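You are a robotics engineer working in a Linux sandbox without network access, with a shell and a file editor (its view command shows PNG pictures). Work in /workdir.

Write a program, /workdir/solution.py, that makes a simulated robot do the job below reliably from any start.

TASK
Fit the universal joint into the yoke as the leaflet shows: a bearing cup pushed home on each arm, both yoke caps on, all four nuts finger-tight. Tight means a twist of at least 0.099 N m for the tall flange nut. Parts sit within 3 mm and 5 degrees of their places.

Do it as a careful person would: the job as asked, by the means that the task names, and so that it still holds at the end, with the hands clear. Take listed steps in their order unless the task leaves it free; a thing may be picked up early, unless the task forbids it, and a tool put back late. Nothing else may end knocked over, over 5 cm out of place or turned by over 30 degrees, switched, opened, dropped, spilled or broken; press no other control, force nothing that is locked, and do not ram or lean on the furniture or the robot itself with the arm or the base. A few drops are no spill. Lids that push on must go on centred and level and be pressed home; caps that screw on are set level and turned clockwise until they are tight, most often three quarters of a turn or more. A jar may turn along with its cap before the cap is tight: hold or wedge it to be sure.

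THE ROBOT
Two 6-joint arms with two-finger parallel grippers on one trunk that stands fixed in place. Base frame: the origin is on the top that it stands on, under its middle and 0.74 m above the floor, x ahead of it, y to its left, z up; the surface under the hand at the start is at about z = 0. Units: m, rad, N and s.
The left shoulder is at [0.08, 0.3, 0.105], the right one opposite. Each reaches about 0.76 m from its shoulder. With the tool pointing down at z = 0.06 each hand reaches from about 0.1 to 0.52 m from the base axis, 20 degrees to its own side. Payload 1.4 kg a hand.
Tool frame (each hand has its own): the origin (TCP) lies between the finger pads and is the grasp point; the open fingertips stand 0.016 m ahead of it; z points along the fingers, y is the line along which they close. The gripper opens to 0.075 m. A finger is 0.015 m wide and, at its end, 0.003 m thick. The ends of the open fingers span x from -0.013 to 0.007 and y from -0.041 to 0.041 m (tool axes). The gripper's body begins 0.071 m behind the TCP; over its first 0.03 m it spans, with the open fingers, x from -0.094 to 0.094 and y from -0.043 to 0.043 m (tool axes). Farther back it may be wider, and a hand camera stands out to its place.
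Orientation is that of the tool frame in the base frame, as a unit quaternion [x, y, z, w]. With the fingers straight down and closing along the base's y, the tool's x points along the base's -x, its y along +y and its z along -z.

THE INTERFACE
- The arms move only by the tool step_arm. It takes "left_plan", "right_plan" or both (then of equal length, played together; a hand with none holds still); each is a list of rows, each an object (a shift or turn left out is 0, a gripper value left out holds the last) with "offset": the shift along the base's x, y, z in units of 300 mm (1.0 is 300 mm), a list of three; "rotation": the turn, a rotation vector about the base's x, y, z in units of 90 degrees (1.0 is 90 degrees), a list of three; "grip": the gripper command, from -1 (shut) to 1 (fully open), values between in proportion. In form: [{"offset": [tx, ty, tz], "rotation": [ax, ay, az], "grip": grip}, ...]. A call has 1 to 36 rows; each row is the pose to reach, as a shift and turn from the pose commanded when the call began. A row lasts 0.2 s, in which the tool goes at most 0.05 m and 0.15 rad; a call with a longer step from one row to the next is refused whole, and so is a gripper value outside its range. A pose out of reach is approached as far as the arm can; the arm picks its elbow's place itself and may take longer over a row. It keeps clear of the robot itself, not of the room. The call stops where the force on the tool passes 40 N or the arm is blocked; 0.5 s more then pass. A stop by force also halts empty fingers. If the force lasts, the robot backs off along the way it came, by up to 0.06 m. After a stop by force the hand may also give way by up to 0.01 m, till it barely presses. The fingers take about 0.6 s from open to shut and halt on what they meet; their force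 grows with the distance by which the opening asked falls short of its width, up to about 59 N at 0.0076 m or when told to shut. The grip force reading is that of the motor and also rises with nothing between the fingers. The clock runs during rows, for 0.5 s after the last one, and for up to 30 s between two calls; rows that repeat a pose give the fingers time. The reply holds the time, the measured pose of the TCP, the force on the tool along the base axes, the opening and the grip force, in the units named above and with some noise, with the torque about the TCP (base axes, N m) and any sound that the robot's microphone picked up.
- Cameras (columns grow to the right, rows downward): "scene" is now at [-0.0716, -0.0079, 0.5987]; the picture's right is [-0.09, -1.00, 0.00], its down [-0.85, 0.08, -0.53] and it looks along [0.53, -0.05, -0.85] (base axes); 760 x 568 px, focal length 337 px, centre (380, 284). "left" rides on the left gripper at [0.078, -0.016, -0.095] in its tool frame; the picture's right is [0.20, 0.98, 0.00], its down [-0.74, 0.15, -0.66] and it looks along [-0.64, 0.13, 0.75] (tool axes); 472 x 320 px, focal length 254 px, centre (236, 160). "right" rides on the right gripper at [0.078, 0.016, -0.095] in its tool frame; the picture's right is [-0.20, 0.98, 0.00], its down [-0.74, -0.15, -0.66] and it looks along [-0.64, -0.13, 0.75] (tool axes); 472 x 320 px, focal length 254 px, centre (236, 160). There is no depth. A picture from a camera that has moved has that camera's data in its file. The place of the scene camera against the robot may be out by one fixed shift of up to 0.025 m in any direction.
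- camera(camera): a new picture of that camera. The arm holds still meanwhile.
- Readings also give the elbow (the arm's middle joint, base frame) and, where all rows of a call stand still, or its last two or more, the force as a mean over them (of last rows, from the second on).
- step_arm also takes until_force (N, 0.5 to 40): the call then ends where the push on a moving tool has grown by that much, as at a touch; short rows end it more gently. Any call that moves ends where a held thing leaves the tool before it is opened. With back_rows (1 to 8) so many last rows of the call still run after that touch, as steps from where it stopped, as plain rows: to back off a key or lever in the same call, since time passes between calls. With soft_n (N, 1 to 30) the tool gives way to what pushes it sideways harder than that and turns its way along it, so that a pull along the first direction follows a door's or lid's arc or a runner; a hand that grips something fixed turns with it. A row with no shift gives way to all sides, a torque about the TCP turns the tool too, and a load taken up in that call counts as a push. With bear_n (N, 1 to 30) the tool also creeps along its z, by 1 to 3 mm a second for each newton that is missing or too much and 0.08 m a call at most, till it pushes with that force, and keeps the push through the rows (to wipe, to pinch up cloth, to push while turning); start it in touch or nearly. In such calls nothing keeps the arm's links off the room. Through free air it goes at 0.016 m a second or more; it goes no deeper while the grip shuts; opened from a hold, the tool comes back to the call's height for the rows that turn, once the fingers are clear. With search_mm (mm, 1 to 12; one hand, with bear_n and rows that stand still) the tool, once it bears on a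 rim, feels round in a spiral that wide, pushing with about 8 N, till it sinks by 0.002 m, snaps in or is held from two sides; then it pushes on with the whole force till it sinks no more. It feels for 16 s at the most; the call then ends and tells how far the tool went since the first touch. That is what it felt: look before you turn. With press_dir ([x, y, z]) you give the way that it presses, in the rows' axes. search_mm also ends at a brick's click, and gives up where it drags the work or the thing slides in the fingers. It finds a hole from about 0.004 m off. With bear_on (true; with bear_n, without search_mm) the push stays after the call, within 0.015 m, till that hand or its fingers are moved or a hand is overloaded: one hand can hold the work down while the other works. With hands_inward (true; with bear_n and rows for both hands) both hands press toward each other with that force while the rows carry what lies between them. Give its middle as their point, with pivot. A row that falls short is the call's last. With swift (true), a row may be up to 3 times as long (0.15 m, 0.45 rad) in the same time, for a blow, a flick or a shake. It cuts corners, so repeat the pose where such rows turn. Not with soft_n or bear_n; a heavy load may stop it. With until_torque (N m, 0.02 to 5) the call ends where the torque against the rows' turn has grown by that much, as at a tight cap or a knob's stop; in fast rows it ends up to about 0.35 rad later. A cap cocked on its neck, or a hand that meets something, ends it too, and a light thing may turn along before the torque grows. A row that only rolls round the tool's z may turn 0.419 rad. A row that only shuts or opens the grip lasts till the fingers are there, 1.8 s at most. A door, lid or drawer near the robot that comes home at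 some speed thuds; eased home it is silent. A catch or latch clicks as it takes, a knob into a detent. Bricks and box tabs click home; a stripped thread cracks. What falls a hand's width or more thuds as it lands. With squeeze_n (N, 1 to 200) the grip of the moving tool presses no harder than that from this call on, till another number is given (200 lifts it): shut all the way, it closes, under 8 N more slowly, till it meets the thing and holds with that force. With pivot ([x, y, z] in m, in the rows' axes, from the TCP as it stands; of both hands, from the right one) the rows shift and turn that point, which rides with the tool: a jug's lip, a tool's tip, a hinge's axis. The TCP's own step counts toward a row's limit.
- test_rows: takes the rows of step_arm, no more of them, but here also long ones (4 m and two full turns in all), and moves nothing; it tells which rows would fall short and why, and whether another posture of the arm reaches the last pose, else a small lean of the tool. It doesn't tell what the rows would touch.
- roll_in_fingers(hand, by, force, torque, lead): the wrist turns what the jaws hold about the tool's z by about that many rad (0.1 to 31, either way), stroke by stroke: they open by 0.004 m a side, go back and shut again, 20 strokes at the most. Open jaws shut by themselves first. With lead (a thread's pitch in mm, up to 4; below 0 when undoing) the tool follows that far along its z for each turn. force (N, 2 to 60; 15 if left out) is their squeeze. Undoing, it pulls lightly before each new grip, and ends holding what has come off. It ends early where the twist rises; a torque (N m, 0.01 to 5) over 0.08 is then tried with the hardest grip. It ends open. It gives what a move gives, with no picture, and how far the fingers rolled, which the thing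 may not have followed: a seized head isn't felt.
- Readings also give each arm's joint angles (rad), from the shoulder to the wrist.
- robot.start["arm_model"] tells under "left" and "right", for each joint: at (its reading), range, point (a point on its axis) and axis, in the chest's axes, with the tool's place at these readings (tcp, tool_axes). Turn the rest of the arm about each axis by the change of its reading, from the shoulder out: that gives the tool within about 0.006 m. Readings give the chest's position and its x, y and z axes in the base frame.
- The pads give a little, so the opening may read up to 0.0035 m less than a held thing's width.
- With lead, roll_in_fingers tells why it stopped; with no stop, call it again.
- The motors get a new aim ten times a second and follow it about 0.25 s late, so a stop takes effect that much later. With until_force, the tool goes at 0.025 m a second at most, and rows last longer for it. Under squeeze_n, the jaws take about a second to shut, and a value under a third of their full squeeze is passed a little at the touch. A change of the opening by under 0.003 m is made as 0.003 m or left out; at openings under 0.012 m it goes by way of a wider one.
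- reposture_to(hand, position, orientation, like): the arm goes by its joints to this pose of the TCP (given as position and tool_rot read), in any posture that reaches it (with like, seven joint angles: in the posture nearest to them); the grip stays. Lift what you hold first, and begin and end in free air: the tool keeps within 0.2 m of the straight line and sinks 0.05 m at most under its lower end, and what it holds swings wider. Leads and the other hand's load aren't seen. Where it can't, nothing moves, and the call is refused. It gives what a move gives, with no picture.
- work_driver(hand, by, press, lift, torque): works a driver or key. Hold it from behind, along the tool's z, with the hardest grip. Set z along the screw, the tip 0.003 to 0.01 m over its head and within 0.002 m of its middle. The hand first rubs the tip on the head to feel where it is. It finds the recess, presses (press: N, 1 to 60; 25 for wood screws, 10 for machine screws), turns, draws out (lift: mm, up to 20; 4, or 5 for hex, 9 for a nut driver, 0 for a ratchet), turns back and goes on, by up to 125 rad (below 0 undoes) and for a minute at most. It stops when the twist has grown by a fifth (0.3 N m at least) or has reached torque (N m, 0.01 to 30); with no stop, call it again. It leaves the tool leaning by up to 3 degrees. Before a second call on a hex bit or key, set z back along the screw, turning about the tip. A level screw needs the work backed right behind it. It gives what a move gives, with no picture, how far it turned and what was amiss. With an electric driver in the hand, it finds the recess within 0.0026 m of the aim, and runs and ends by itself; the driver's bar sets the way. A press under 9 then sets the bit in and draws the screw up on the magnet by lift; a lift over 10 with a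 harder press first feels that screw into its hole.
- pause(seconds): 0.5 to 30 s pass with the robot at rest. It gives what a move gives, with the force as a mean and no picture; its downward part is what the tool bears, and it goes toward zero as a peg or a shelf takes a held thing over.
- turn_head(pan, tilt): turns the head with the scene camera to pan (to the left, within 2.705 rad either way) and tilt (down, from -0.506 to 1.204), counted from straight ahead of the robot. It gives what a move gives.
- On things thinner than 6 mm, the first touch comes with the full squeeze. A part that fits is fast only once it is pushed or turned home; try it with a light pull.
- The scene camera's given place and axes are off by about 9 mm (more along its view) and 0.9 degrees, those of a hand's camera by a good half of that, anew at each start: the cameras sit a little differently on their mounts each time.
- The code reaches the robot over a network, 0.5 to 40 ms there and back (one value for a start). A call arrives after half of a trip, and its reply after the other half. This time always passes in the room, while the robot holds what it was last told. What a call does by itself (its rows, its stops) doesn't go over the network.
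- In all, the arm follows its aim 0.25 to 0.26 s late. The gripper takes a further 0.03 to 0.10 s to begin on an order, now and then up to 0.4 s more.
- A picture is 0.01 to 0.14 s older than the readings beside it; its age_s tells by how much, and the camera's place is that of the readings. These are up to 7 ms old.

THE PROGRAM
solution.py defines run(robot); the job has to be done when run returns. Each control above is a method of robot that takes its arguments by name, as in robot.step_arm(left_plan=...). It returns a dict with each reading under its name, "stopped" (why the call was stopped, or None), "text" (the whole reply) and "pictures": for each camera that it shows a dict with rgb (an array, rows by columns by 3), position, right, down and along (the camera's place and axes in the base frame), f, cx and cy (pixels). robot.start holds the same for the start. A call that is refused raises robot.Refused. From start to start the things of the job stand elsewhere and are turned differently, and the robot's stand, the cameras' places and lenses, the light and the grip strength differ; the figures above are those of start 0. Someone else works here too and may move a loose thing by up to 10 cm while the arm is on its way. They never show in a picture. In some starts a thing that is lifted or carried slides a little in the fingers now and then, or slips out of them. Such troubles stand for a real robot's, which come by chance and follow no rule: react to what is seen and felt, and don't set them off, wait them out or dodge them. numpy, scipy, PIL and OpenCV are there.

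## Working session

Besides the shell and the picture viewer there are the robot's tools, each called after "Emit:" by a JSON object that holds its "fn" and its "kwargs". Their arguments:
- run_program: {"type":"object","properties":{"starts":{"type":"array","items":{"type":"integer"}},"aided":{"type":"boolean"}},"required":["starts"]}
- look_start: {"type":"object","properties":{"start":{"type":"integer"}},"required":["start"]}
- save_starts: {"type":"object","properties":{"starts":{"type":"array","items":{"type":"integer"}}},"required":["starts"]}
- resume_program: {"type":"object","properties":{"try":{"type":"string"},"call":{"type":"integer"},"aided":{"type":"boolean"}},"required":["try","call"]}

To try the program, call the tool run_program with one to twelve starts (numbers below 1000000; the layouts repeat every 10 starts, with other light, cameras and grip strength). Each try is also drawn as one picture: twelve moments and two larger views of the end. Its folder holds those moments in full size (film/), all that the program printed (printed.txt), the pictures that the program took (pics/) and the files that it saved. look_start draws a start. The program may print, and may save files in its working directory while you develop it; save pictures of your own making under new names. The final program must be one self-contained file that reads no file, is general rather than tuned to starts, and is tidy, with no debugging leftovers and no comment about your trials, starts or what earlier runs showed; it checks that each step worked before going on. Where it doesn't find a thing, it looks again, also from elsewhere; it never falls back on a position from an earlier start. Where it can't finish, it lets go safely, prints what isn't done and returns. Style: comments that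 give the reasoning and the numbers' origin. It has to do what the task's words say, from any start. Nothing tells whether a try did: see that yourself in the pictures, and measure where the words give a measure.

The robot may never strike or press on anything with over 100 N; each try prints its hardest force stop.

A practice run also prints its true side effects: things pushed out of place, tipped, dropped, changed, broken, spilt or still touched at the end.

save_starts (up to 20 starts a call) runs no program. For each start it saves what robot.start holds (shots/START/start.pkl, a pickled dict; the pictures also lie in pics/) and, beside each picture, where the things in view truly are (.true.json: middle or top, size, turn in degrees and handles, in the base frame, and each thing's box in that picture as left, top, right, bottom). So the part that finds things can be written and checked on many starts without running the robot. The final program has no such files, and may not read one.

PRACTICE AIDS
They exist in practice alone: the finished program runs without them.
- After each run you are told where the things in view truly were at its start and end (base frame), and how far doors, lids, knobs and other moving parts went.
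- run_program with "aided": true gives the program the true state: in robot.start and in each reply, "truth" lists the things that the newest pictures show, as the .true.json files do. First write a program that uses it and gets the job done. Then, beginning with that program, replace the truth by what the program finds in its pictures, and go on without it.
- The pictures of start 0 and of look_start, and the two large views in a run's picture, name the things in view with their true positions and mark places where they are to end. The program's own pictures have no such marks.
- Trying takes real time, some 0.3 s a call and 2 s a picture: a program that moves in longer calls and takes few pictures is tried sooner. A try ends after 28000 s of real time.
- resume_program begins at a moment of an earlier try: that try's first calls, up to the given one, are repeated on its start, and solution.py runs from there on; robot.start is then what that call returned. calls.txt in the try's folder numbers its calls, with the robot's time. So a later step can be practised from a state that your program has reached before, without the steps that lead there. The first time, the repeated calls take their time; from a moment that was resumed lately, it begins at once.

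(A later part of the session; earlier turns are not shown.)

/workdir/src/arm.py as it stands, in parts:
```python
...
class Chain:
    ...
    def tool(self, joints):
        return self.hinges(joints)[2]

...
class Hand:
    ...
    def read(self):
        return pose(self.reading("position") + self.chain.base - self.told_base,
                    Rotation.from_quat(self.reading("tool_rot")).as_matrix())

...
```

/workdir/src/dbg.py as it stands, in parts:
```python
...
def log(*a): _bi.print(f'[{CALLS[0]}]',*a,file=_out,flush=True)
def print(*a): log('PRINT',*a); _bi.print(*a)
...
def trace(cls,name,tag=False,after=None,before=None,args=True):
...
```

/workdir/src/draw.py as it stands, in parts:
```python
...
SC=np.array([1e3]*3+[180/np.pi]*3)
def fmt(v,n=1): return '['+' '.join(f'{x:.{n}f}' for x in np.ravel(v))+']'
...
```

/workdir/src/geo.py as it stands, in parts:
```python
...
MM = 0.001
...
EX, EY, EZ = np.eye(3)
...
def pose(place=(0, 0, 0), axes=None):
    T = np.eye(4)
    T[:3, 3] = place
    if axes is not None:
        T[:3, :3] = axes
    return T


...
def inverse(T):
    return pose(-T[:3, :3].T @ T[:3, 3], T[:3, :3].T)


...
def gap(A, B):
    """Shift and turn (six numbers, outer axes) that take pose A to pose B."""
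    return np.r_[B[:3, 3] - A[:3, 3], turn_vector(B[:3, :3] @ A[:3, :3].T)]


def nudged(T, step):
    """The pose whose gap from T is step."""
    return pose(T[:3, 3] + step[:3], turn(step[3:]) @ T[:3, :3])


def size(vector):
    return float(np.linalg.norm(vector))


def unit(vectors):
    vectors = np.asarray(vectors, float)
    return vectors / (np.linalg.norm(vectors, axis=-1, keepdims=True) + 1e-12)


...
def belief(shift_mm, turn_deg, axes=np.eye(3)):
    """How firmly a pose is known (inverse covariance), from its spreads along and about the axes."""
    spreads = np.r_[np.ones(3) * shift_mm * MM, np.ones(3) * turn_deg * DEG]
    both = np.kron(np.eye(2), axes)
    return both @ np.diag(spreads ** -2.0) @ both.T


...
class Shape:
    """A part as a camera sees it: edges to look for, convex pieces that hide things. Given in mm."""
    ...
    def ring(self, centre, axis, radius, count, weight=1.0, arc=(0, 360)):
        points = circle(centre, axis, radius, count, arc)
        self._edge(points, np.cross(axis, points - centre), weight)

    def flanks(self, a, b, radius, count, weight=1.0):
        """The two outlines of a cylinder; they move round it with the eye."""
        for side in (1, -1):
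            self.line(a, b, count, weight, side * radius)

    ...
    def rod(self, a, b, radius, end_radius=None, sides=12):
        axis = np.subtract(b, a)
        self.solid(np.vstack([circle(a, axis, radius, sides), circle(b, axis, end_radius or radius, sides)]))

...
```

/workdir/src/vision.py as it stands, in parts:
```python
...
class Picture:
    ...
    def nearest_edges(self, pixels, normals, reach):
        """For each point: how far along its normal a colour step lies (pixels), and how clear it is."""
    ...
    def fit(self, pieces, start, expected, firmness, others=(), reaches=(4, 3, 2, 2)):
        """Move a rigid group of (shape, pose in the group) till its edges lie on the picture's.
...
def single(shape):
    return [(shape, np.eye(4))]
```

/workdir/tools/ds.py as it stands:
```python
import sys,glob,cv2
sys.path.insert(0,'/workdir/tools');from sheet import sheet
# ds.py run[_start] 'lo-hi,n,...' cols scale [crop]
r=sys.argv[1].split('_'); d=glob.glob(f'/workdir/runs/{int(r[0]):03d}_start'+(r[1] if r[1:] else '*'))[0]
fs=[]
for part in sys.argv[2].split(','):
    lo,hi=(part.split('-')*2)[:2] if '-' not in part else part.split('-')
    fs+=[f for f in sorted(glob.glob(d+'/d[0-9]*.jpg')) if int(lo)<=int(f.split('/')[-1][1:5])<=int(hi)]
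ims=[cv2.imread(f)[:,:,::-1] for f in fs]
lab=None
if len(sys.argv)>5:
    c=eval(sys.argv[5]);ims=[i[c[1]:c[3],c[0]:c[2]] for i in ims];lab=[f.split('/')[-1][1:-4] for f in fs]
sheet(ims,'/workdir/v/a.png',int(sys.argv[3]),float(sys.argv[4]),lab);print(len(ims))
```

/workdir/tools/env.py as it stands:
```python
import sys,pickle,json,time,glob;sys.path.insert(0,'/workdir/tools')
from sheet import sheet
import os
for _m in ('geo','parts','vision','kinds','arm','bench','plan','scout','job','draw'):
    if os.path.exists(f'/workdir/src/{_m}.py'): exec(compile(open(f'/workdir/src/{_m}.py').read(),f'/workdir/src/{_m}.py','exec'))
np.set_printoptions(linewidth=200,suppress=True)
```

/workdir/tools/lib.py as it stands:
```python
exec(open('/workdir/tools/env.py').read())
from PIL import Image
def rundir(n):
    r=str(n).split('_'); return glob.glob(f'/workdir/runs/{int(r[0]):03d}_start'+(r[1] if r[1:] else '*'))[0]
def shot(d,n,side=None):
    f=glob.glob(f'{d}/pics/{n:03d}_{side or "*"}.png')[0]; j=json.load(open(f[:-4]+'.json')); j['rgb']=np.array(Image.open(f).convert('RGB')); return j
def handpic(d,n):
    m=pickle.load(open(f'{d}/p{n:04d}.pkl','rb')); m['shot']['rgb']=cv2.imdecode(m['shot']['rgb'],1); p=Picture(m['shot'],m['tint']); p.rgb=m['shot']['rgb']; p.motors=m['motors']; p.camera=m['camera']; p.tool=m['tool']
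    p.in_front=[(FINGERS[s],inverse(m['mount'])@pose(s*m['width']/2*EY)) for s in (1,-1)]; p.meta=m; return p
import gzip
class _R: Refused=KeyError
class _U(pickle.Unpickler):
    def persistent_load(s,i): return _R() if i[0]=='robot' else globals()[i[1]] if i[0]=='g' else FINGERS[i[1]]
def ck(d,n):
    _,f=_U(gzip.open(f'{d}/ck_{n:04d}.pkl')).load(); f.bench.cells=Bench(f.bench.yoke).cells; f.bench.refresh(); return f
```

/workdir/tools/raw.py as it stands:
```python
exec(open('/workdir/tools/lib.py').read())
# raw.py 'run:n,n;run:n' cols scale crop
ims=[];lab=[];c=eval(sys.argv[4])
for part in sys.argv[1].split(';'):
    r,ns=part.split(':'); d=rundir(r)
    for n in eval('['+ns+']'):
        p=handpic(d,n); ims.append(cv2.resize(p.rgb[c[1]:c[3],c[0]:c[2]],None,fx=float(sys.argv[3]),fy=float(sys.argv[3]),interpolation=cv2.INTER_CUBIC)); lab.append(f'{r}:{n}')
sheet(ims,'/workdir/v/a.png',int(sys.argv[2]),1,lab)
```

View /workdir/v/a.png

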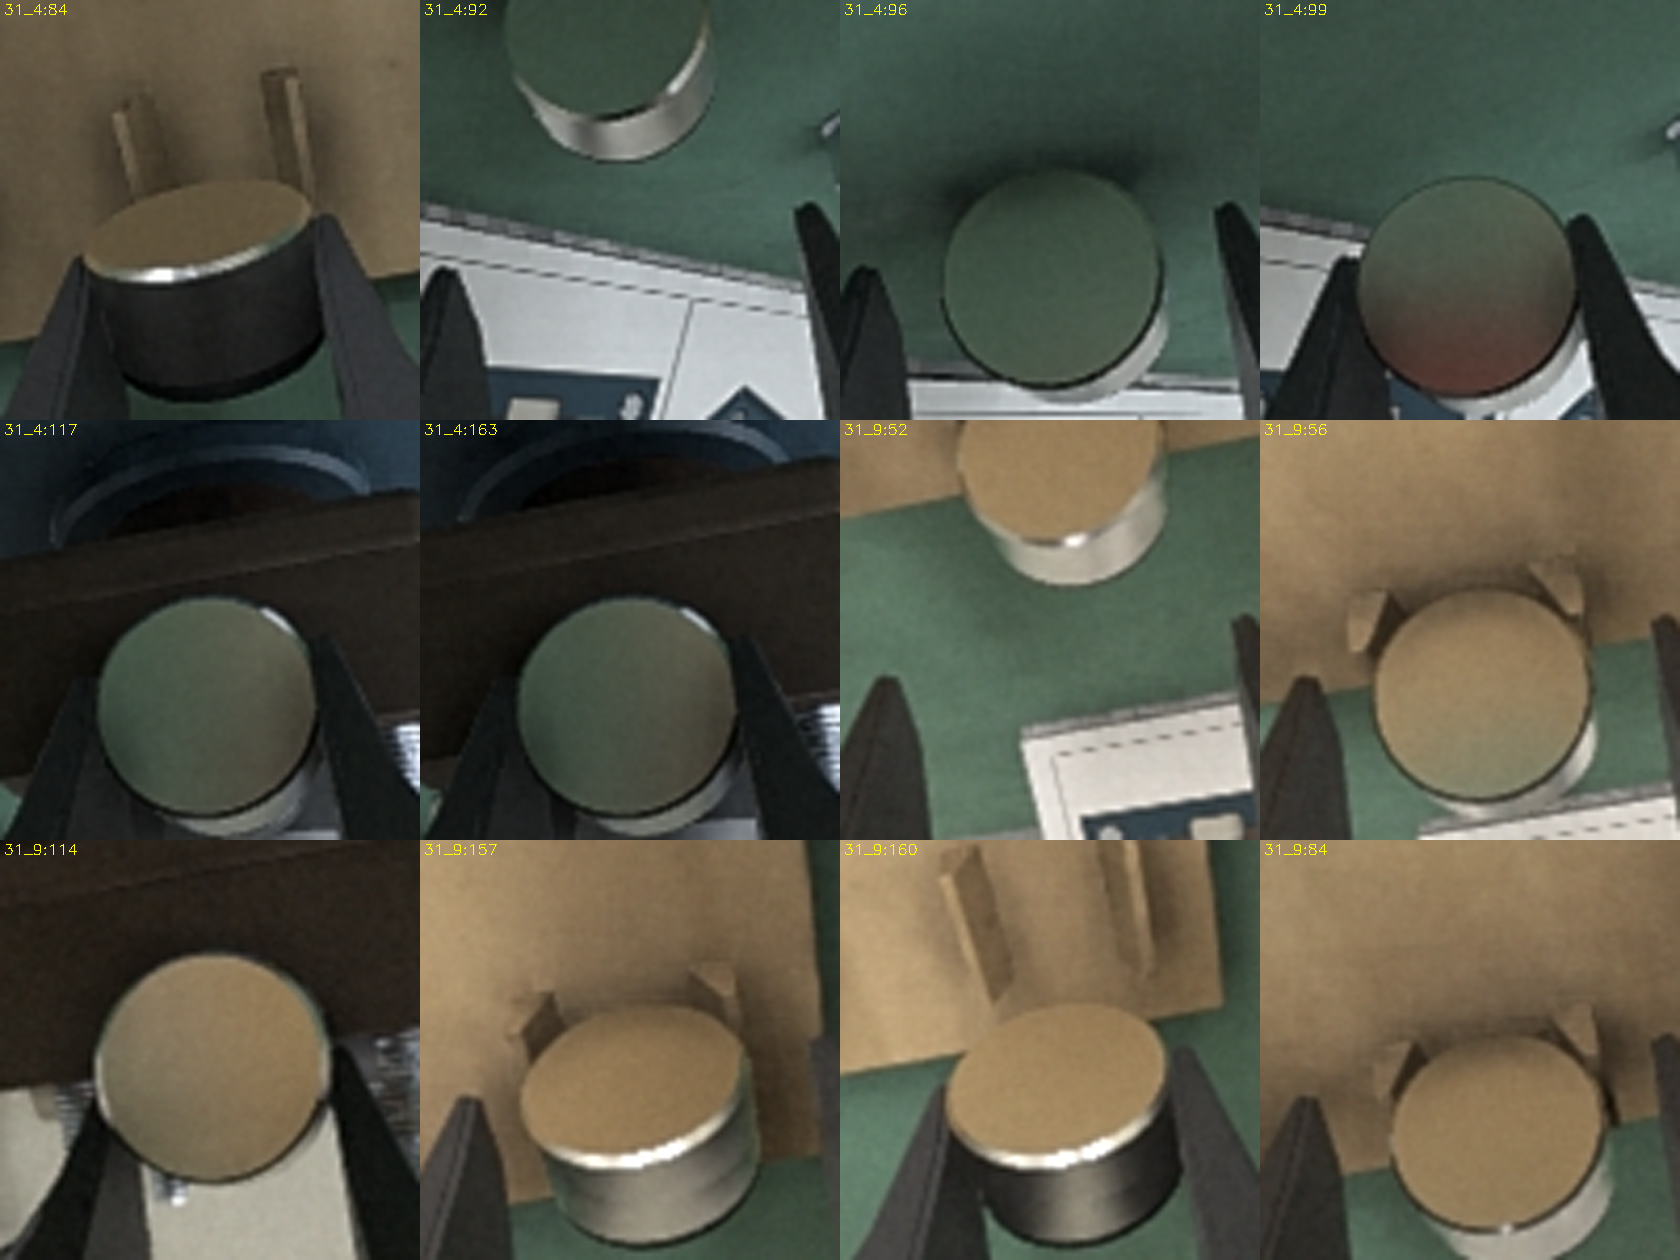

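```bash
cd /workdir; cat > tools/t16.py <<'E'
exec(open('/workdir/tools/lib.py').read())
import re
data=[]
for r in ('31_4','31_9'):
    d=rundir(r)
    for l in open(d+'/log.txt'):
        m=re.match(r'\[(\d+)\] +watch .*held\[(.*?)\] in yoke',l)
        if m and int(m[1])>60:
            v=np.array(m[2].split(),float)/SC; p=handpic(d,int(m[1])); data.append((r,int(m[1]),p,p.tool@nudged(np.eye(4),v)))
print(len(data))
# thin out alike ones
keep=[];last=None
for e in data:
    T=inverse(e[2].tool)@e[3]
    if last is None or size(gap(last,T)*[1,1,1,.03,.03,.03])>0.002 or e[1]-lastn>14: keep.append(e); last=T; lastn=e[1]
print([(e[0],e[1]) for e in keep])
def cup(r0,c,seal,rs,H=8.5):
    s=Shape(); R=13.5
    s.rod(-H*EX,(c-H)*EX,r0,R,sides=20); s.rod((c-H)*EX,(H-seal)*EX,R,sides=20); s.rod((H-seal)*EX,H*EX,rs,sides=20)
    s.flanks((c-H)*EX,(H-seal)*EX,R,7); s.ring(-H*EX,EX,r0,36); s.ring((c-H)*EX,EX,R,36); s.ring((H-seal)*EX,EX,R,36); s.ring(H*EX,EX,rs,36)
    return s
def score(s):
    tot=[]
    for r,n,p,T in keep:
        best=0
        for dd in (-2,0,2):
            T0=pose(unit((T-p.camera)[:3,3])*dd*MM)@T
            m=p.fit(single(s),T0,T0,belief([3,3,3],[2,4,2],p.tool[:3,:3]),reaches=(2,2,2))
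            w,_,px,nr=p.trace(s,m.place); o,cl=p.nearest_edges(px,nr,2)
            best=max(best,np.sum(cl*np.exp(-(o/0.45)**2))/len(w))
        tot.append(best)
    return np.mean(tot)
x=[12.7,0.8,2.6,13.0,8.5]
for it in range(2):
  for k,vals in enumerate([(12.3,12.5,12.7,12.9,13.1),(0.4,0.6,0.8,1.0,1.2),(1.5,2,2.5,3,3.5),(12,12.5,13,13.5),(7.9,8.2,8.5,8.8)]):
    sc=[score(cup(*(x[:k]+[v]+x[k+1:]))) for v in vals]; x[k]=vals[int(np.argmax(sc))]; print(k,vals,fmt(sc,3),flush=True)
print(x)
E
time python3 tools/t16.py
```

```text
230
[('31_4', 84), ('31_4', 99), ('31_4', 109), ('31_4', 125), ('31_4', 141), ('31_4', 157), ('31_4', 200), ('31_4', 222), ('31_4', 250), ('31_4', 268), ('31_4', 284), ('31_4', 326), ('31_4', 349), ('31_4', 428), ('31_4', 456), ('31_4', 460), ('31_4', 483), ('31_4', 485), ('31_4', 504), ('31_4', 506), ('31_4', 508), ('31_4', 524), ('31_9', 100), ('31_9', 102), ('31_9', 106), ('31_9', 160), ('31_9', 193), ('31_9', 208), ('31_9', 223), ('31_9', 239), ('31_9', 255), ('31_9', 271), ('31_9', 287), ('31_9', 303), ('31_9', 319), ('31_9', 335), ('31_9', 351), ('31_9', 367), ('31_9', 383), ('31_9', 399), ('31_9', 415), ('31_9', 487), ('31_9', 493), ('31_9', 533), ('31_9', 576), ('31_9', 598)]
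0 (12.3, 12.5, 12.7, 12.9, 13.1) [0.389 0.416 0.441 0.438 0.421]
1 (0.4, 0.6, 0.8, 1.0, 1.2) [0.403 0.424 0.441 0.450 0.447]
2 (1.5, 2, 2.5, 3, 3.5) [0.437 0.441 0.449 0.459 0.466]
3 (12, 12.5, 13, 13.5) [0.406 0.427 0.466 0.421]
4 (7.9, 8.2, 8.5, 8.8) [0.402 0.433 0.466 0.466]
0 (12.3, 12.5, 12.7, 12.9, 13.1) [0.397 0.439 0.466 0.460 0.431]
1 (0.4, 0.6, 0.8, 1.0, 1.2) [0.426 0.443 0.459 0.466 0.461]
2 (1.5, 2, 2.5, 3, 3.5) [0.437 0.441 0.449 0.459 0.466]
3 (12, 12.5, 13, 13.5) [0.406 0.427 0.466 0.421]
4 (7.9, 8.2, 8.5, 8.8) [0.402 0.433 0.466 0.466]
[12.7, 1.0, 3.5, 13, 8.5]
real	0m47.471s
user	0m44.236s
sys	0m1.831s
```

```bash
cd /workdir; grep -v "^\[[0-9]*\]       fit" runs/031_start4/log.txt | sed -e 's/ F=.*//' -e 's/<<run_path>.Match object at 0x[0-9a-f]*>//' -e 's/ ([0-9.]*s)//' | cut -c1-170 | awk -F'[][]' '$2>=256' | grep -v "relocate\|glide\|visit\|take_in\|find cup\|travel\|  pick cup\|> p[iu]\|> fin\|> che\|> park"; python3 tools/raw.py '31_4:67,168,176,268,284,326;31_9:50,121,137' 3 2.4 '(130,10,350,170)'
```

```text
[266]    open_to 0 ->  at[27.8 -130.8 25.9 -72.7 154.9 6.5] w=25.4 g=31.3
[268]    watch ->  held[10.4 -0.2 11.8 -178.9 -0.6 16.8] in yoke[99.8 -256.4 47.4 -0.6 -0.6 -41.0] truth [-2 1 1] y-40.0 t90
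[268]    put right [-8.0 -0.2 13.5 178.9 0.6 -16.8] 0.0264 -> Choice(0.8 right w=None short=0.009000000000000001  place[0.0 0.0 0.0 0.0 0.0 0.0]) 
[268] > insert the cup of the second saddle right Choice(0.8 right w=None short=0.009000000000000001  place[0.0 0.0 0.0 0.0 0.0 0.0]) t=408.4 real=412
[270]    watch ->  held[10.7 -0.2 11.4 -179.3 1.9 13.7] in yoke[-57.8 -2.8 72.8 1.1 3.1 1.2] truth [-0 2 -7] y1.0 t90
[272]    watch ->  held[10.6 -0.2 11.5 -179.3 2.1 13.2] in yoke[-57.8 0.4 64.6 -0.1 0.3 0.5] truth [-0 1 -7] y-12.0 t93
[274]    watch ->  held[10.7 -0.2 11.3 -179.3 1.7 13.2] in yoke[-53.6 -0.1 64.7 -0.4 0.6 -0.7] truth [-1 1 -7] y-15.0 t93
[276]    watch ->  held[10.6 -0.2 11.4 -179.3 1.8 13.0] in yoke[-55.6 -0.6 63.4 -0.9 -0.8 -0.5] truth [1 -2 -1] y-16.0 t94
[278]    watch ->  held[10.9 -0.2 11.1 -179.3 1.9 13.9] in yoke[-52.1 -3.2 61.5 -0.3 -2.3 1.2] truth [1 -2 1] y-13.0 t93
[280]    watch ->  held[11.0 -0.1 11.1 -179.0 0.8 16.7] in yoke[-45.0 0.8 67.6 0.3 -1.3 -0.5] truth [1 -2 1] y-3.0 t91
[282]    watch ->  held[10.6 -0.2 11.5 -179.3 2.4 13.9] in yoke[-54.8 1.6 68.4 0.4 1.5 1.1] truth [1 -3 2] y1.0 t90
[284]    watch ->  held[10.7 -0.2 11.4 -179.3 2.3 13.6] in yoke[-58.7 2.0 66.7 0.4 0.6 0.2] truth [1 -3 1] y-3.0 t90
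[286]    watch ->  held[10.9 -0.1 11.2 -179.3 2.3 14.1] in yoke[-52.3 -2.0 64.6 -0.2 -0.5 0.2] truth [1 -2 1] y-7.0 t91
[288]    watch ->  held[10.5 -0.2 11.5 -179.3 2.2 13.3] in yoke[-51.7 -0.2 65.3 -0.1 0.2 -0.2] truth [1 -3 2] y-6.0 t91
[290]    watch ->  held[10.6 -0.2 11.5 -179.3 2.1 13.5] in yoke[-51.4 0.7 65.8 0.2 -0.0 -0.3] truth [1 -2 1] y-6.0 t91
[292]    watch ->  held[10.9 -0.2 11.2 -179.2 1.9 14.3] in yoke[-41.1 0.1 65.1 0.0 -0.5 -0.3] truth [1 -2 1] y-6.0 t91
[294]    open_to 0.0324 ->  at[276.8 15.5 77.6 -122.6 123.4 10.2] w=32.4 g=0.1
[297]    measure ->  0.82 n74 in yoke[-37.7 -0.0 65.9 0.0 -0.6 -0.9] truth [1 -2 0] y-4.0 t91
[302]    press ->  miss[-1.4 -4.7 -0.8 -1.6 0.2 0.0] at[267.6 12.7 78.1 -113.1 115.3 -41.8] w=0.0 g=31.4
[305]    measure ->  0.82 n68 in yoke[-30.8 0.3 65.9 -0.0 -0.2 -0.5] truth [0 -2 0] y0.0 t90
[307]    identify  [369.6 -189.3 8.0] -> nut[370.7 -189.4 6.5 0.0 0.0 41.5] truth [-3 -3 0] y70.0 t0 
[309]    identify  [396.9 16.3 8.0] -> nut[393.6 11.9 6.5 0.0 0.0 37.0] truth [-2 -3 0] y126.0 t0 
[309] > rescan [277.3 -32.1 0.0] t=464.4 real=469
[313]    identify  [286.3 -306.5 8.0] -> cup[266.4 -300.5 21.3 0.0 0.0 0.8] truth [-1 0 1] y-90.0 t90 
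[324]    open_to 0 ->  at[266.3 -300.8 31.8 -1.5 170.4 -0.2] w=25.7 g=32.3
[326]    watch ->  held[0.4 -0.2 12.3 0.7 -168.8 0.3] in yoke[268.7 -15.6 53.4 -1.3 1.3 89.3] truth [-3 1 3] y-90.0 t90
[326]    put right [-2.0 0.2 12.1 -0.7 168.8 -0.3] 0.0267 -> Choice(3.7 right w=None short=None  place[76.0 -88.0 13.5 0.0 0.0 0.0]) 
[328]    watch ->  held[0.5 -0.3 12.2 0.7 -168.6 0.3] in yoke[52.6 -200.6 49.6 -0.4 0.3 89.6] truth [-1 1 0] y-90.0 t92
[331]    open_to 0.0407 ->  at[72.8 -86.8 25.3 -0.5 168.5 -0.0] w=41.0 g=0.1
[347]    open_to 0 ->  at[73.1 -84.2 30.1 177.0 2.1 -31.6] w=25.4 g=31.6
[349]    watch ->  held[6.3 0.1 13.0 174.9 -2.9 -40.2] in yoke[48.1 -203.4 48.2 4.5 -4.5 92.2] truth [-1 6 -2] y-90.0 t90
[349]    put left [0.0 0.1 14.5 -174.9 2.9 40.2] 0.0264 -> Choice(1.3 left w=None short=0.009000000000000001  place[0.0 0.0 0.0 0.0 0.0 0.0]) 
[349] > insert the cup of the first free arm left Choice(1.3 left w=None short=0.009000000000000001  place[0.0 0.0 0.0 0.0 0.0 0.0]) t=536.8 real=527
[352]    watch ->  held[7.3 0.0 12.0 174.5 -4.0 -41.0] in yoke[1.0 58.1 68.0 -0.4 -0.6 -88.5] truth [-1 -7 1] y95.0 t83
[354]    watch ->  held[7.3 0.0 12.0 174.5 -4.2 -41.2] in yoke[2.9 54.9 65.2 -0.3 0.3 -89.4] truth [0 -3 -0] y95.0 t83
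[356]    watch ->  held[7.5 -0.0 11.8 174.5 -3.9 -41.1] in yoke[0.6 52.8 67.2 -0.0 0.2 -89.6] truth [0 -3 -0] y95.0 t83
[358]    watch ->  held[7.4 -0.0 11.9 174.6 -3.8 -41.1] in yoke[1.4 51.9 66.6 0.1 0.3 -89.8] truth [0 -3 0] y95.0 t82
[360]    watch ->  held[7.4 0.0 11.9 174.5 -4.2 -41.1] in yoke[1.5 43.6 66.7 0.3 0.1 -89.8] truth [0 -3 0] y95.0 t82
[362]    open_to 0.0324 ->  at[320.6 -32.0 79.9 1.9 153.2 -0.6] w=32.4 g=0.1
[365]    measure ->  0.48 n94 in yoke[2.9 47.2 66.3 1.5 1.5 -89.5] truth [-47 31 -0] y0.0 t90
[367]    measure ->  0.51 n70 in yoke[3.1 31.7 66.3 -0.0 -0.0 -90.6] truth [-32 31 -0] y0.0 t90
[372]    press ->  miss[-5.7 5.2 -1.8 1.0 1.9 -0.0] at[321.7 -20.3 77.1 -2.0 -163.3 42.4] w=0.0 g=34.1
[375]    measure ->  0.50 n80 in yoke[2.4 31.5 66.3 -0.3 -0.3 -90.2] truth [-31 31 -0] y2.0 t90
[377]    measure ->  0.57 n77 in yoke[0.8 31.6 66.3 0.4 0.4 -90.1] truth [-32 29 -0] y2.0 t90
[380]    identify  [290.6 -304.8 8.0] ->  
[382]    identify  [147.1 -439.8 8.0] -> nut[144.3 -439.2 6.5 0.0 0.0 12.1] truth [0 3 0] y-141.0 t0 
[382] > rescan [277.3 -32.1 0.0] t=603.1 real=599
[386]    identify  [428.0 -40.0 8.0] ->  
[388]    identify  [428.0 40.0 8.0] ->  
[390]    identify  [329.6 -71.6 8.0] -> cup[324.2 -77.5 23.3 0.0 0.0 1.4] truth [34 59 -14] y-11.0 t180 
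[392] PRINT Working on the cup of the second free arm: there is no way to take the cup.
[394]    identify  [348.0 -56.0 8.0] ->  
[396]    identify  [284.0 -120.0 8.0] ->  
[396] > rescan [314.3 -60.5 0.0] t=637.0 real=638
[400]    identify  [428.0 -56.0 8.0] ->  
[402]    identify  [364.0 -168.0 8.0] -> nut[368.7 -192.8 6.5 0.0 0.0 38.7] truth [-1 1 0] y70.0 t0 
[404]    identify  [266.0 -176.0 8.0] ->  
[406]    identify  [296.5 -227.6 8.0] -> cap[301.8 -211.7 8.0 69.6 -68.9 -68.9] truth [-77 303 2] y173.0 t0 
[406] > rescan [314.3 -60.5 0.0] t=653.1 real=658
[410]    identify  [402.8 -216.8 8.0] ->  
[412]    identify  [318.7 -72.7 8.0] ->  
[414]    identify  [360.5 -12.9 8.0] -> cup[359.5 -16.7 8.2 0.0 -90.0 0.0] truth [-1 -1 1] y-11.0 t180 
[426]    open_to 0 ->  at[358.3 -8.0 21.9 95.7 110.0 -34.7] w=25.4 g=31.3
[428]    watch ->  held[3.6 0.3 14.2 49.2 91.7 -105.1] in yoke[-17.9 80.4 39.7 79.1 -61.0 80.8] truth [-0 -4 1] y-11.0 t179
[428]    put left [13.2 6.3 -0.6 -49.2 -91.7 105.1] 0.0264 -> Choice(5.2 left w=None short=None  place[268.0 200.0 13.5 93.1 71.4 74.2]) 
[431]    watch ->  held[3.0 0.4 15.1 49.4 91.8 -105.1] in yoke[-232.7 -6.0 49.1 -20.2 -132.2 -102.3] truth [11 -4 3] y173.0 t108
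[434]    open_to 0.0404 ->  at[270.6 210.5 24.2 108.0 -103.9 24.3] w=40.6 g=0.1
[442] PRINT Working on the cup of the second free arm: the cup is no longer where it was.
[444]    identify  [279.4 202.1 8.0] -> cup[275.7 202.2 13.3 0.0 0.0 88.6] truth [-0 -0 1] y178.0 t90 
[454]    open_to 0 ->  at[265.7 196.5 24.9 -117.5 -115.4 -20.6] w=25.7 g=32.3
[456]    watch ->  held[2.1 0.2 15.0 177.2 0.2 30.9] in yoke[-235.8 -6.6 42.8 0.4 0.1 177.6] truth [9 -3 1] y178.0 t90
[456]    put left [-7.0 0.2 13.4 -177.2 -0.2 -30.9] 0.0267 -> Choice(0.4 left w=None short=0.0  place[0.0 0.0 0.0 0.0 0.0 0.0]) 
[456] > insert the cup of the second free arm left Choice(0.4 left w=None short=0.0  place[0.0 0.0 0.0 0.0 0.0 0.0]) t=753.0 real=740
[458]    watch ->  held[1.5 0.4 15.9 177.3 0.3 30.5] in yoke[-0.0 -61.5 66.2 0.6 -0.4 90.4] truth [0 -1 3] y90.0 t90
[459]     step_arm stopped in row 3 (left hand): the held thing left the tool; the commanded pose is now the measured one ['stopped in row 3 (left hand): the held thing l
[460]    watch ->  held[-0.3 5.4 10.4 171.7 -0.8 -53.1] in yoke[6.4 -59.3 70.3 42.1 -42.3 83.7] truth [59 37 -4] y2.0 t90
[460]    put left [6.1 5.4 8.4 -171.7 0.8 53.1] 0.0084 -> Choice(3.5 left w=None short=None  place[364.0 104.0 13.5 0.0 0.0 90.0]) 
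[462] PRINT Working on the cup of the second free arm: the cup has slipped out of the fingers.
[464]    identify  [364.0 104.0 8.0] ->  
[466]    identify  [288.2 35.9 8.0] ->  
[466] > rescan [360.0 108.2 0.0] t=778.2 real=769
[470]    identify  [182.4 -36.7 8.0] -> cup[169.2 -38.7 8.2 0.0 90.0 -0.0] truth [1 5 7] y136.0 t41 
[481]    open_to 0 ->  at[169.1 -36.8 25.2 -166.1 -32.0 -43.7] w=25.7 g=31.3
[483]    watch ->  held[-7.4 0.3 14.7 -72.9 -47.7 -137.8] in yoke[1.9 -106.8 41.6 -60.5 77.4 52.4] truth [-1 -0 7] y125.0 t40
[483]    put left [-16.3 -1.2 -1.8 72.9 47.7 137.8] 0.0267 -> Choice(0.7 left w=None short=0.0  place[0.0 0.0 0.0 -150.0 -0.0 -0.0]) 
[483] > insert the cup of the second free arm left Choice(0.7 left w=None short=0.0  place[0.0 0.0 0.0 -150.0 -0.0 -0.0]) t=802.9 real=793
[485]    watch ->  held[-6.7 0.4 9.5 -22.7 -55.9 -163.4] in yoke[1.9 -66.6 68.4 -81.6 -105.8 -6.4] truth [-3 -1 -0] y-104.0 t125
[485]    put left [-9.1 -4.0 -6.0 22.7 55.9 163.4] 0.0267 -> Choice(5.7 left w=None short=None  place[124.0 -88.0 13.5 -74.3 128.7 -53.3]) 
[487]    watch ->  held[-5.9 0.3 8.7 -22.8 -55.7 -163.1] in yoke[51.4 -152.3 49.3 -130.9 35.8 -15.3] truth [0 5 -1] y151.0 t86
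[490]    open_to 0.0407 ->  at[129.5 -82.7 21.5 142.6 82.1 -14.4] w=40.6 g=0.0
[502]    open_to 0 ->  at[126.8 -89.4 22.7 133.4 75.4 -48.4] w=25.7 g=32.0
[504]    watch ->  held[-3.0 2.5 17.8 -9.0 -165.3 1.0] in yoke[66.8 -156.4 44.6 -8.7 -24.1 -25.6] truth [3 17 2] y149.0 t90
[504]    put left [-7.6 -1.7 16.5 9.0 165.3 -1.0] 0.0267 -> Choice(0.8 left w=None short=0.009000000000000001  place[0.0 0.0 0.0 0.0 0.0 0.0]) 
[504] > insert the cup of the second free arm left Choice(0.8 left w=None short=0.009000000000000001  place[0.0 0.0 0.0 0.0 0.0 0.0]) t=850.0 real=849
[506]    watch ->  held[0.9 2.1 12.0 -8.2 -132.7 3.4] in yoke[2.7 -68.2 74.0 -21.3 27.8 88.5] truth [-5 -2 6] y-85.0 t66
[506]    put left [-8.4 -1.1 8.8 8.2 132.7 -3.4] 0.0267 -> Choice(0.6 left w=None short=0.006  place[0.0 0.0 0.0 0.0 0.0 0.0]) 
[506] > insert the cup of the second free arm left Choice(0.6 left w=None short=0.006  place[0.0 0.0 0.0 0.0 0.0 0.0]) t=855.6 real=854
[508]    watch ->  held[2.1 1.7 9.5 -9.3 -132.8 3.9] in yoke[-0.4 -63.9 63.9 0.1 0.4 90.2] truth [-5 -2 1] y-100.0 t98
[510]    watch ->  held[2.2 1.8 9.4 -9.8 -132.4 4.1] in yoke[1.3 -57.0 66.6 -0.0 0.2 90.8] truth [-5 -2 1] y-101.0 t98
[510]    put left [-5.6 -1.0 8.0 9.8 132.4 -4.1] 0.0267 -> Choice(0.8 left w=None short=0.0  place[0.0 0.0 0.0 0.0 0.0 0.0]) 
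[510] > insert the cup of the second free arm left Choice(0.8 left w=None short=0.0  place[0.0 0.0 0.0 0.0 0.0 0.0]) t=859.8 real=858
[512]    watch ->  held[2.3 1.8 9.3 -9.9 -132.4 4.2] in yoke[0.5 -60.0 64.5 -0.1 -0.2 89.9] truth [-5 -1 2] y-102.0 t98
[514]    watch ->  held[2.2 1.8 9.4 -10.2 -132.4 4.3] in yoke[1.4 -57.8 66.4 0.5 0.0 89.6] truth [-5 -1 2] y-102.0 t99
[516]    watch ->  held[2.1 1.9 9.5 -10.4 -132.4 4.4] in yoke[1.7 -50.7 67.2 0.3 -0.4 90.0] truth [-5 -2 2] y-102.0 t99
[518]    watch ->  held[2.1 1.9 9.5 -10.5 -132.4 4.4] in yoke[1.6 -52.1 66.0 -0.2 -0.2 89.8] truth [-5 -2 1] y-102.0 t98
[520]    watch ->  held[2.1 1.9 9.5 -10.8 -132.4 4.5] in yoke[1.5 -52.0 65.9 -0.3 -0.1 90.0] truth [-5 -2 1] y-102.0 t98
[522]    watch ->  held[2.2 1.7 9.4 -11.9 -132.7 5.0] in yoke[0.1 -45.3 67.2 0.4 0.0 90.6] truth [-5 -2 1] y-102.0 t98
[524]    watch ->  held[2.3 1.5 9.5 -11.2 -132.6 4.7] in yoke[0.7 -57.8 65.4 0.0 0.8 89.1] truth [-4 -1 2] y-103.0 t97
[526]    watch ->  held[2.4 1.4 9.5 -10.8 -132.8 4.5] in yoke[0.7 -57.4 65.6 -0.1 0.1 89.0] truth [-5 -1 1] y-103.0 t98
[528]    watch ->  held[2.4 1.8 9.3 -11.1 -132.4 4.7] in yoke[0.8 -53.1 66.9 -0.4 0.2 90.1] truth [-5 -2 1] y-102.0 t98
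[530]    watch ->  held[2.4 1.6 9.4 -11.6 -132.8 4.9] in yoke[-0.3 -51.0 66.0 0.3 -0.3 90.8] truth [-5 -1 1] y-102.0 t98
[532]    watch ->  held[2.2 1.5 9.6 -10.8 -132.7 4.5] in yoke[-1.1 -51.8 64.0 0.1 -0.3 89.2] truth [-5 -1 1] y-103.0 t98
[534]    watch ->  held[2.2 1.4 9.7 -10.3 -132.7 4.3] in yoke[0.4 -43.7 66.7 -0.1 0.2 89.0] truth [-5 -2 1] y-103.0 t98
[536]    open_to 0.0327 ->  at[238.7 -35.3 74.9 9.9 133.2 -3.8] w=32.8 g=0.2
[540]    measure ->  0.51 n82 in yoke[0.1 -41.6 66.0 -0.8 0.8 88.7] truth [2 -1 -1] y-102.0 t97
[545]    press ->  miss[1.6 1.4 0.9 0.1 -0.3 0.2] at[229.5 -26.3 78.8 92.5 107.3 -3.6] w=0.0 g=30.6
[548]    measure ->  0.85 n89 in yoke[0.6 -33.1 66.0 0.3 -0.4 89.1] truth [0 -2 0] y-91.0 t91
[548] PRINT Stopped: enough.
[549] PRINT Not done: the first cap, the second cap, the first nut, the second nut, the third nut, the fourth nut.
[549] end t 910.7 real 901 cpu 221
```

View /workdir/v/a.png

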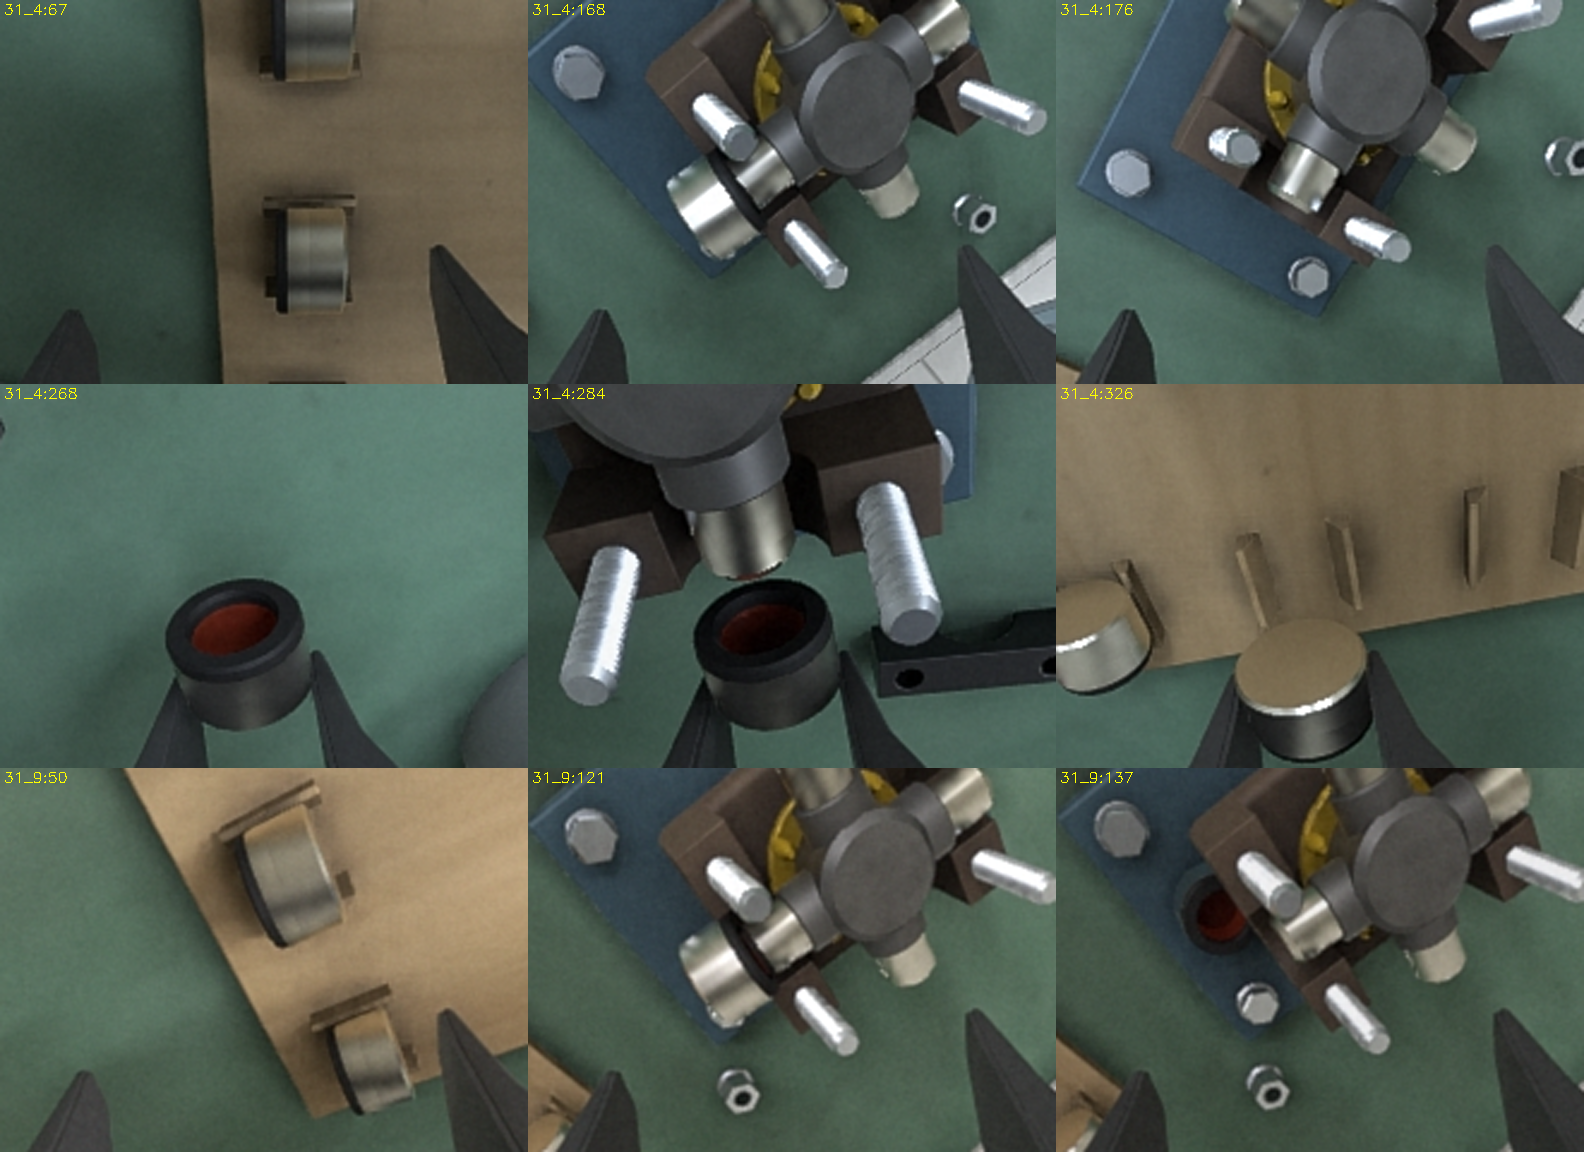

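```bash
cd /workdir; sed -e 's/<<run_path>.Match object at 0x[0-9a-f]*>//' -e 's/ ([0-9.]*s)//' runs/031_start4/log.txt | cut -c1-200 | awk -F'[][]' '($2>=168 && $2<=174)||($2>=269 && $2<=278)||($2>=349 && $2<=364)'; python3 tools/ds.py 31_4 '170,270,272,278,349,352,360,365,428,458,506,524' 4 0.62 '(150,0,850,480)'
```

```text
[168]       fit YOKE 0.84 n261 [-0.1 -1.0 0.0 0.4 -0.2 0.1]
[168]       fit SPIDER 0.87 n205 [-0.3 -1.1 -0.1 -0.1 -0.0 0.2]
[168]       fit CUP 0.71 n89 [0.5 -0.5 -0.1 0.3 0.0 -1.6]
[168]       fit CUP 0.70 n89 [-0.3 -0.1 -0.4 0.4 0.0 -1.5]
[168]       fit CUP 0.70 n90 [0.3 -0.1 -0.1 0.3 0.0 -1.4]
[168]    measure ->  0.71 n89 in yoke[47.5 -0.8 66.2 0.5 -0.0 178.4] truth [-0 -0 -1] y-2.0 t98
[168] > push the cup of the first saddle 8 t=221.2 real=229
[169]    travel ->  right miss[-1.8 -0.3 1.7 0.0 0.5 0.0] q=[14 1 125 46 -34 46]
[170]       fit YOKE 0.84 n234 [-1.8 -1.3 0.2 0.3 -0.6 0.1]
[171]    glide ->  miss[0.9 0.5 -1.8 -0.2 -0.2 0.3] at[284.3 -106.1 74.3 -40.3 -158.6 -49.5] w=0.0 g=42.0 F=[4.3, -0.6, 0.9] M=[0.02, 0.02, 0.03]
[172]    glide ->  miss[-0.1 0.1 -2.0 -0.0 -0.3 0.4] at[283.0 -86.8 74.1 -40.2 -158.6 -49.7] w=0.0 g=41.7 F=[-1.3, -2.4, -0.3] M=[0.02, 0.04, 0.06]
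[173]    press ->  miss[3.3 5.8 2.5 1.5 -0.3 0.1] at[286.3 -81.2 78.6 -40.3 -157.5 -51.7] w=0.0 g=41.9 F=[-3.6, -5.2, -0.8] M=[-0.06, -0.07, 0.08]
[174]    glide ->  miss[1.9 0.2 -1.9 -0.2 -0.1 -0.2] at[285.3 -106.4 74.2 -41.0 -158.4 -49.5] w=0.0 g=41.4 F=[4.9, 1.2, -0.7] M=[0.1, -0.01, 0.0]
[174] > finish the cup of the first saddle t=231.1 real=236
[174] > check the cup of the first saddle t=231.1 real=236
[174] > visit [277.8 -64.9 78.3] cup[277.8 -64.9 66.3 0.0 0.0 91.1] truth [-12 -124 -44] y-90.0 t90 [19.0 -999.8 0.0] t=231.1 real=236
[269]    travel ->  right miss[-1.0 0.5 1.1 0.1 -0.3 -0.2] q=[58 26 82 63 -6 -33]
[270]       fit YOKE 0.48 n137 [1.7 3.4 -4.1 -1.1 0.8 0.3]
[270]       fit CUP 0.82 n78 [-0.0 -0.3 0.3 1.9 -0.0 1.7]
[270]    watch ->  held[10.7 -0.2 11.4 -179.3 1.9 13.7] in yoke[-57.8 -2.8 72.8 1.1 3.1 1.2] truth [-0 2 -7] y1.0 t90
[270]       fit SPIDER 0.29 n86 [0.1 0.7 0.0 -0.1 -0.1 0.9]
[271]    glide ->  miss[0.2 0.9 -1.1 -0.1 0.1 0.5] at[276.1 33.6 78.1 -123.4 122.5 9.8] w=25.4 g=31.3 F=[-3.3, -4.7, -1.5] M=[0.02, -0.03, 0.0]
[272]       fit YOKE 0.50 n135 [-0.2 -0.7 0.6 -0.0 -0.0 0.1]
[272]       fit CUP 0.79 n70 [0.0 0.1 -0.0 0.4 0.0 0.1]
[272]    watch ->  held[10.6 -0.2 11.5 -179.3 2.1 13.2] in yoke[-57.8 0.4 64.6 -0.1 0.3 0.5] truth [-0 1 -7] y-12.0 t93
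[272]       fit SPIDER 0.25 n90 [0.2 0.3 0.0 -0.1 -0.0 1.3]
[273]    glide ->  miss[-0.5 0.8 -0.8 -0.1 -0.0 0.2] at[275.5 30.5 78.4 -123.1 123.1 9.2] w=25.4 g=31.5 F=[2.2, 2.5, 0.2] M=[0.03, 0.02, 0.01]
[274]       fit YOKE 0.44 n136 [0.0 0.1 1.6 -0.8 -0.4 0.7]
[274]       fit CUP 0.75 n69 [0.0 -0.2 0.1 -0.0 0.0 -0.2]
[274]    watch ->  held[10.7 -0.2 11.3 -179.3 1.7 13.2] in yoke[-53.6 -0.1 64.7 -0.4 0.6 -0.7] truth [-1 1 -7] y-15.0 t93
[274]       fit SPIDER 0.36 n109 [0.4 0.3 0.1 0.2 0.1 -0.7]
[275]    glide ->  miss[0.1 0.2 1.9 0.2 0.3 -0.4] at[276.0 30.0 81.0 -122.6 123.5 9.8] w=25.4 g=31.1 F=[-0.5, -0.5, -0.2] M=[0.04, 0.03, -0.02]
[276]       fit YOKE 0.57 n136 [0.5 -2.2 3.5 1.1 -0.6 0.2]
[276]       fit CUP 0.77 n69 [-0.0 0.1 -0.1 0.1 0.0 0.1]
[276]    watch ->  held[10.6 -0.2 11.4 -179.3 1.8 13.0] in yoke[-55.6 -0.6 63.4 -0.9 -0.8 -0.5] truth [1 -2 -1] y-16.0 t94
[276]       fit SPIDER 0.75 n95 [-0.3 0.2 0.4 0.1 -0.1 0.1]
[277]    glide ->  miss[-1.2 -2.1 -2.7 -0.2 0.2 -0.3] at[274.9 27.0 76.5 -122.9 123.6 9.2] w=25.4 g=31.5 F=[2.4, 5.0, -0.6] M=[-0.01, 0.06, 0.0]
[278]       fit YOKE 0.85 n135 [0.4 -2.4 1.0 1.5 -0.0 -1.4]
[278]       fit CUP 0.78 n60 [-0.0 -0.4 0.3 -0.6 -0.0 0.0]
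[278]    watch ->  held[10.9 -0.2 11.1 -179.3 1.9 13.9] in yoke[-52.1 -3.2 61.5 -0.3 -2.3 1.2] truth [1 -2 1] y-13.0 t93
[278]       fit SPIDER 0.85 n121 [-0.1 1.4 0.1 0.0 0.0 0.8]
[349]       fit YOKE 0.00 n0 [0.0 0.0 0.0 0.0 0.0 0.0]
[349]       fit CUP 0.80 n74 [0.7 -0.1 -0.2 0.0 -5.8 1.6]
[349]    watch ->  held[6.3 0.1 13.0 174.9 -2.9 -40.2] in yoke[48.1 -203.4 48.2 4.5 -4.5 92.2] truth [-1 6 -2] y-90.0 t90
[349] > put the cup of the first free arm t=536.8 real=527
[349]    put left [0.0 0.1 14.5 -174.9 2.9 40.2] 0.0264 -> Choice(1.3 left w=None short=0.009000000000000001  place[0.0 0.0 0.0 0.0 0.0 0.0]) 
[349] > insert the cup of the first free arm left Choice(1.3 left w=None short=0.009000000000000001  place[0.0 0.0 0.0 0.0 0.0 0.0]) t=536.8 real=527
[351]    travel ->  left miss[-1.1 0.0 1.3 -0.2 0.1 0.2] q=[-54 28 80 56 -21 -51]
[352]       fit YOKE 0.39 n120 [-0.6 1.1 0.0 -0.2 0.5 -1.3]
[352]       fit CUP 0.72 n67 [-1.3 -0.1 0.5 0.0 0.5 0.8]
[352]    watch ->  held[7.3 0.0 12.0 174.5 -4.0 -41.0] in yoke[1.0 58.1 68.0 -0.4 -0.6 -88.5] truth [-1 -7 1] y95.0 t83
[352]       fit SPIDER 0.38 n84 [0.3 -0.1 -0.0 -0.0 0.1 0.4]
[353]    glide ->  miss[-0.8 -0.3 -1.7 0.4 0.2 -0.0] at[333.1 -32.4 78.6 1.5 153.8 0.2] w=25.4 g=31.2 F=[2.6, -3.3, 0.9] M=[0.02, 0.06, 0.0]
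[354]       fit YOKE 0.90 n134 [-0.4 1.7 -0.3 0.0 0.3 0.0]
[354]       fit CUP 0.80 n66 [-0.0 0.0 0.0 0.0 0.1 0.1]
[354]    watch ->  held[7.3 0.0 12.0 174.5 -4.2 -41.2] in yoke[2.9 54.9 65.2 -0.3 0.3 -89.4] truth [0 -3 -0] y95.0 t83
[354]       fit SPIDER 0.84 n86 [-0.1 -1.5 0.1 0.2 -0.1 0.5]
[355]    glide ->  miss[0.6 0.8 0.9 0.1 -0.1 -0.0] at[331.3 -31.4 81.2 1.5 153.4 -0.3] w=25.4 g=31.5 F=[2.8, -4.6, 0.7] M=[0.02, 0.02, 0.0]
[356]       fit YOKE 0.95 n145 [-0.2 0.3 0.1 -0.1 0.0 -0.0]
[356]       fit CUP 0.88 n66 [-0.3 -0.1 0.1 0.0 -0.0 -0.2]
[356]    watch ->  held[7.5 -0.0 11.8 174.5 -3.9 -41.1] in yoke[0.6 52.8 67.2 -0.0 0.2 -89.6] truth [0 -3 -0] y95.0 t83
[356]       fit SPIDER 0.76 n85 [-0.1 -1.5 0.1 0.1 -0.2 0.3]
[357]    glide ->  miss[-0.4 -0.4 0.0 0.2 -0.2 -0.0] at[330.6 -32.8 80.3 1.7 153.3 -0.2] w=25.4 g=32.0 F=[1.4, -1.2, 1.3] M=[-0.01, 0.04, -0.03]
[358]       fit YOKE 0.94 n151 [0.0 -0.2 -0.3 0.1 0.0 0.0]
[358]       fit CUP 0.77 n65 [0.1 0.0 -0.0 -0.0 -0.0 -0.0]
[358]    watch ->  held[7.4 -0.0 11.9 174.6 -3.8 -41.1] in yoke[1.4 51.9 66.6 0.1 0.3 -89.8] truth [0 -3 0] y95.0 t82
[358]       fit SPIDER 0.67 n90 [-0.1 -1.5 0.0 0.1 -0.1 0.1]
[359]    glide ->  miss[1.9 -0.3 0.7 -0.1 -0.3 0.0] at[322.2 -33.1 80.9 1.7 153.2 -0.7] w=25.4 g=31.9 F=[3.0, -4.7, 1.3] M=[0.04, 0.04, -0.01]
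[360]       fit YOKE 0.89 n194 [0.0 -0.4 0.3 -0.1 -0.0 0.1]
[360]       fit CUP 0.80 n61 [0.0 0.0 -0.0 -0.0 0.0 0.2]
[360]    watch ->  held[7.4 0.0 11.9 174.5 -4.2 -41.1] in yoke[1.5 43.6 66.7 0.3 0.1 -89.8] truth [0 -3 0] y95.0 t82
[360]       fit SPIDER 0.74 n96 [-0.2 -1.5 0.1 0.2 0.2 0.4]
[361]    glide ->  miss[2.5 -0.0 0.5 -0.1 -0.3 -0.2] at[321.3 -32.6 80.8 1.9 153.2 -0.6] w=25.4 g=31.3 F=[2.3, -3.8, 1.9] M=[0.09, 0.01, -0.05]
[362]    open_to 0.0324 ->  at[320.6 -32.0 79.9 1.9 153.2 -0.6] w=32.4 g=0.1 F=[2.0, -3.9, 0.9] M=[0.02, -0.02, 0.01]
[363]    glide ->  miss[-0.0 -1.1 0.3 -0.3 0.1 -0.4] at[307.5 -33.4 105.9 2.1 153.5 -1.0] w=32.4 g=0.0 F=[1.5, -0.7, -2.4] M=[-0.04, 0.01, -0.07]
[363] > finish the cup of the first free arm t=566.4 real=566
[363] > check the cup of the first free arm t=566.4 real=566
[363] > visit [309.4 -32.8 78.3] cup[320.0 -32.6 66.8 0.4 -0.1 -178.7] truth [-43 30 -1] y0.0 t90 [999.6 26.5 0.0] t=566.4 real=566
[364]    travel ->  left miss[2.3 0.5 1.5 0.4 -0.5 -0.1] q=[-39 25 76 77 14 -99]
12
```

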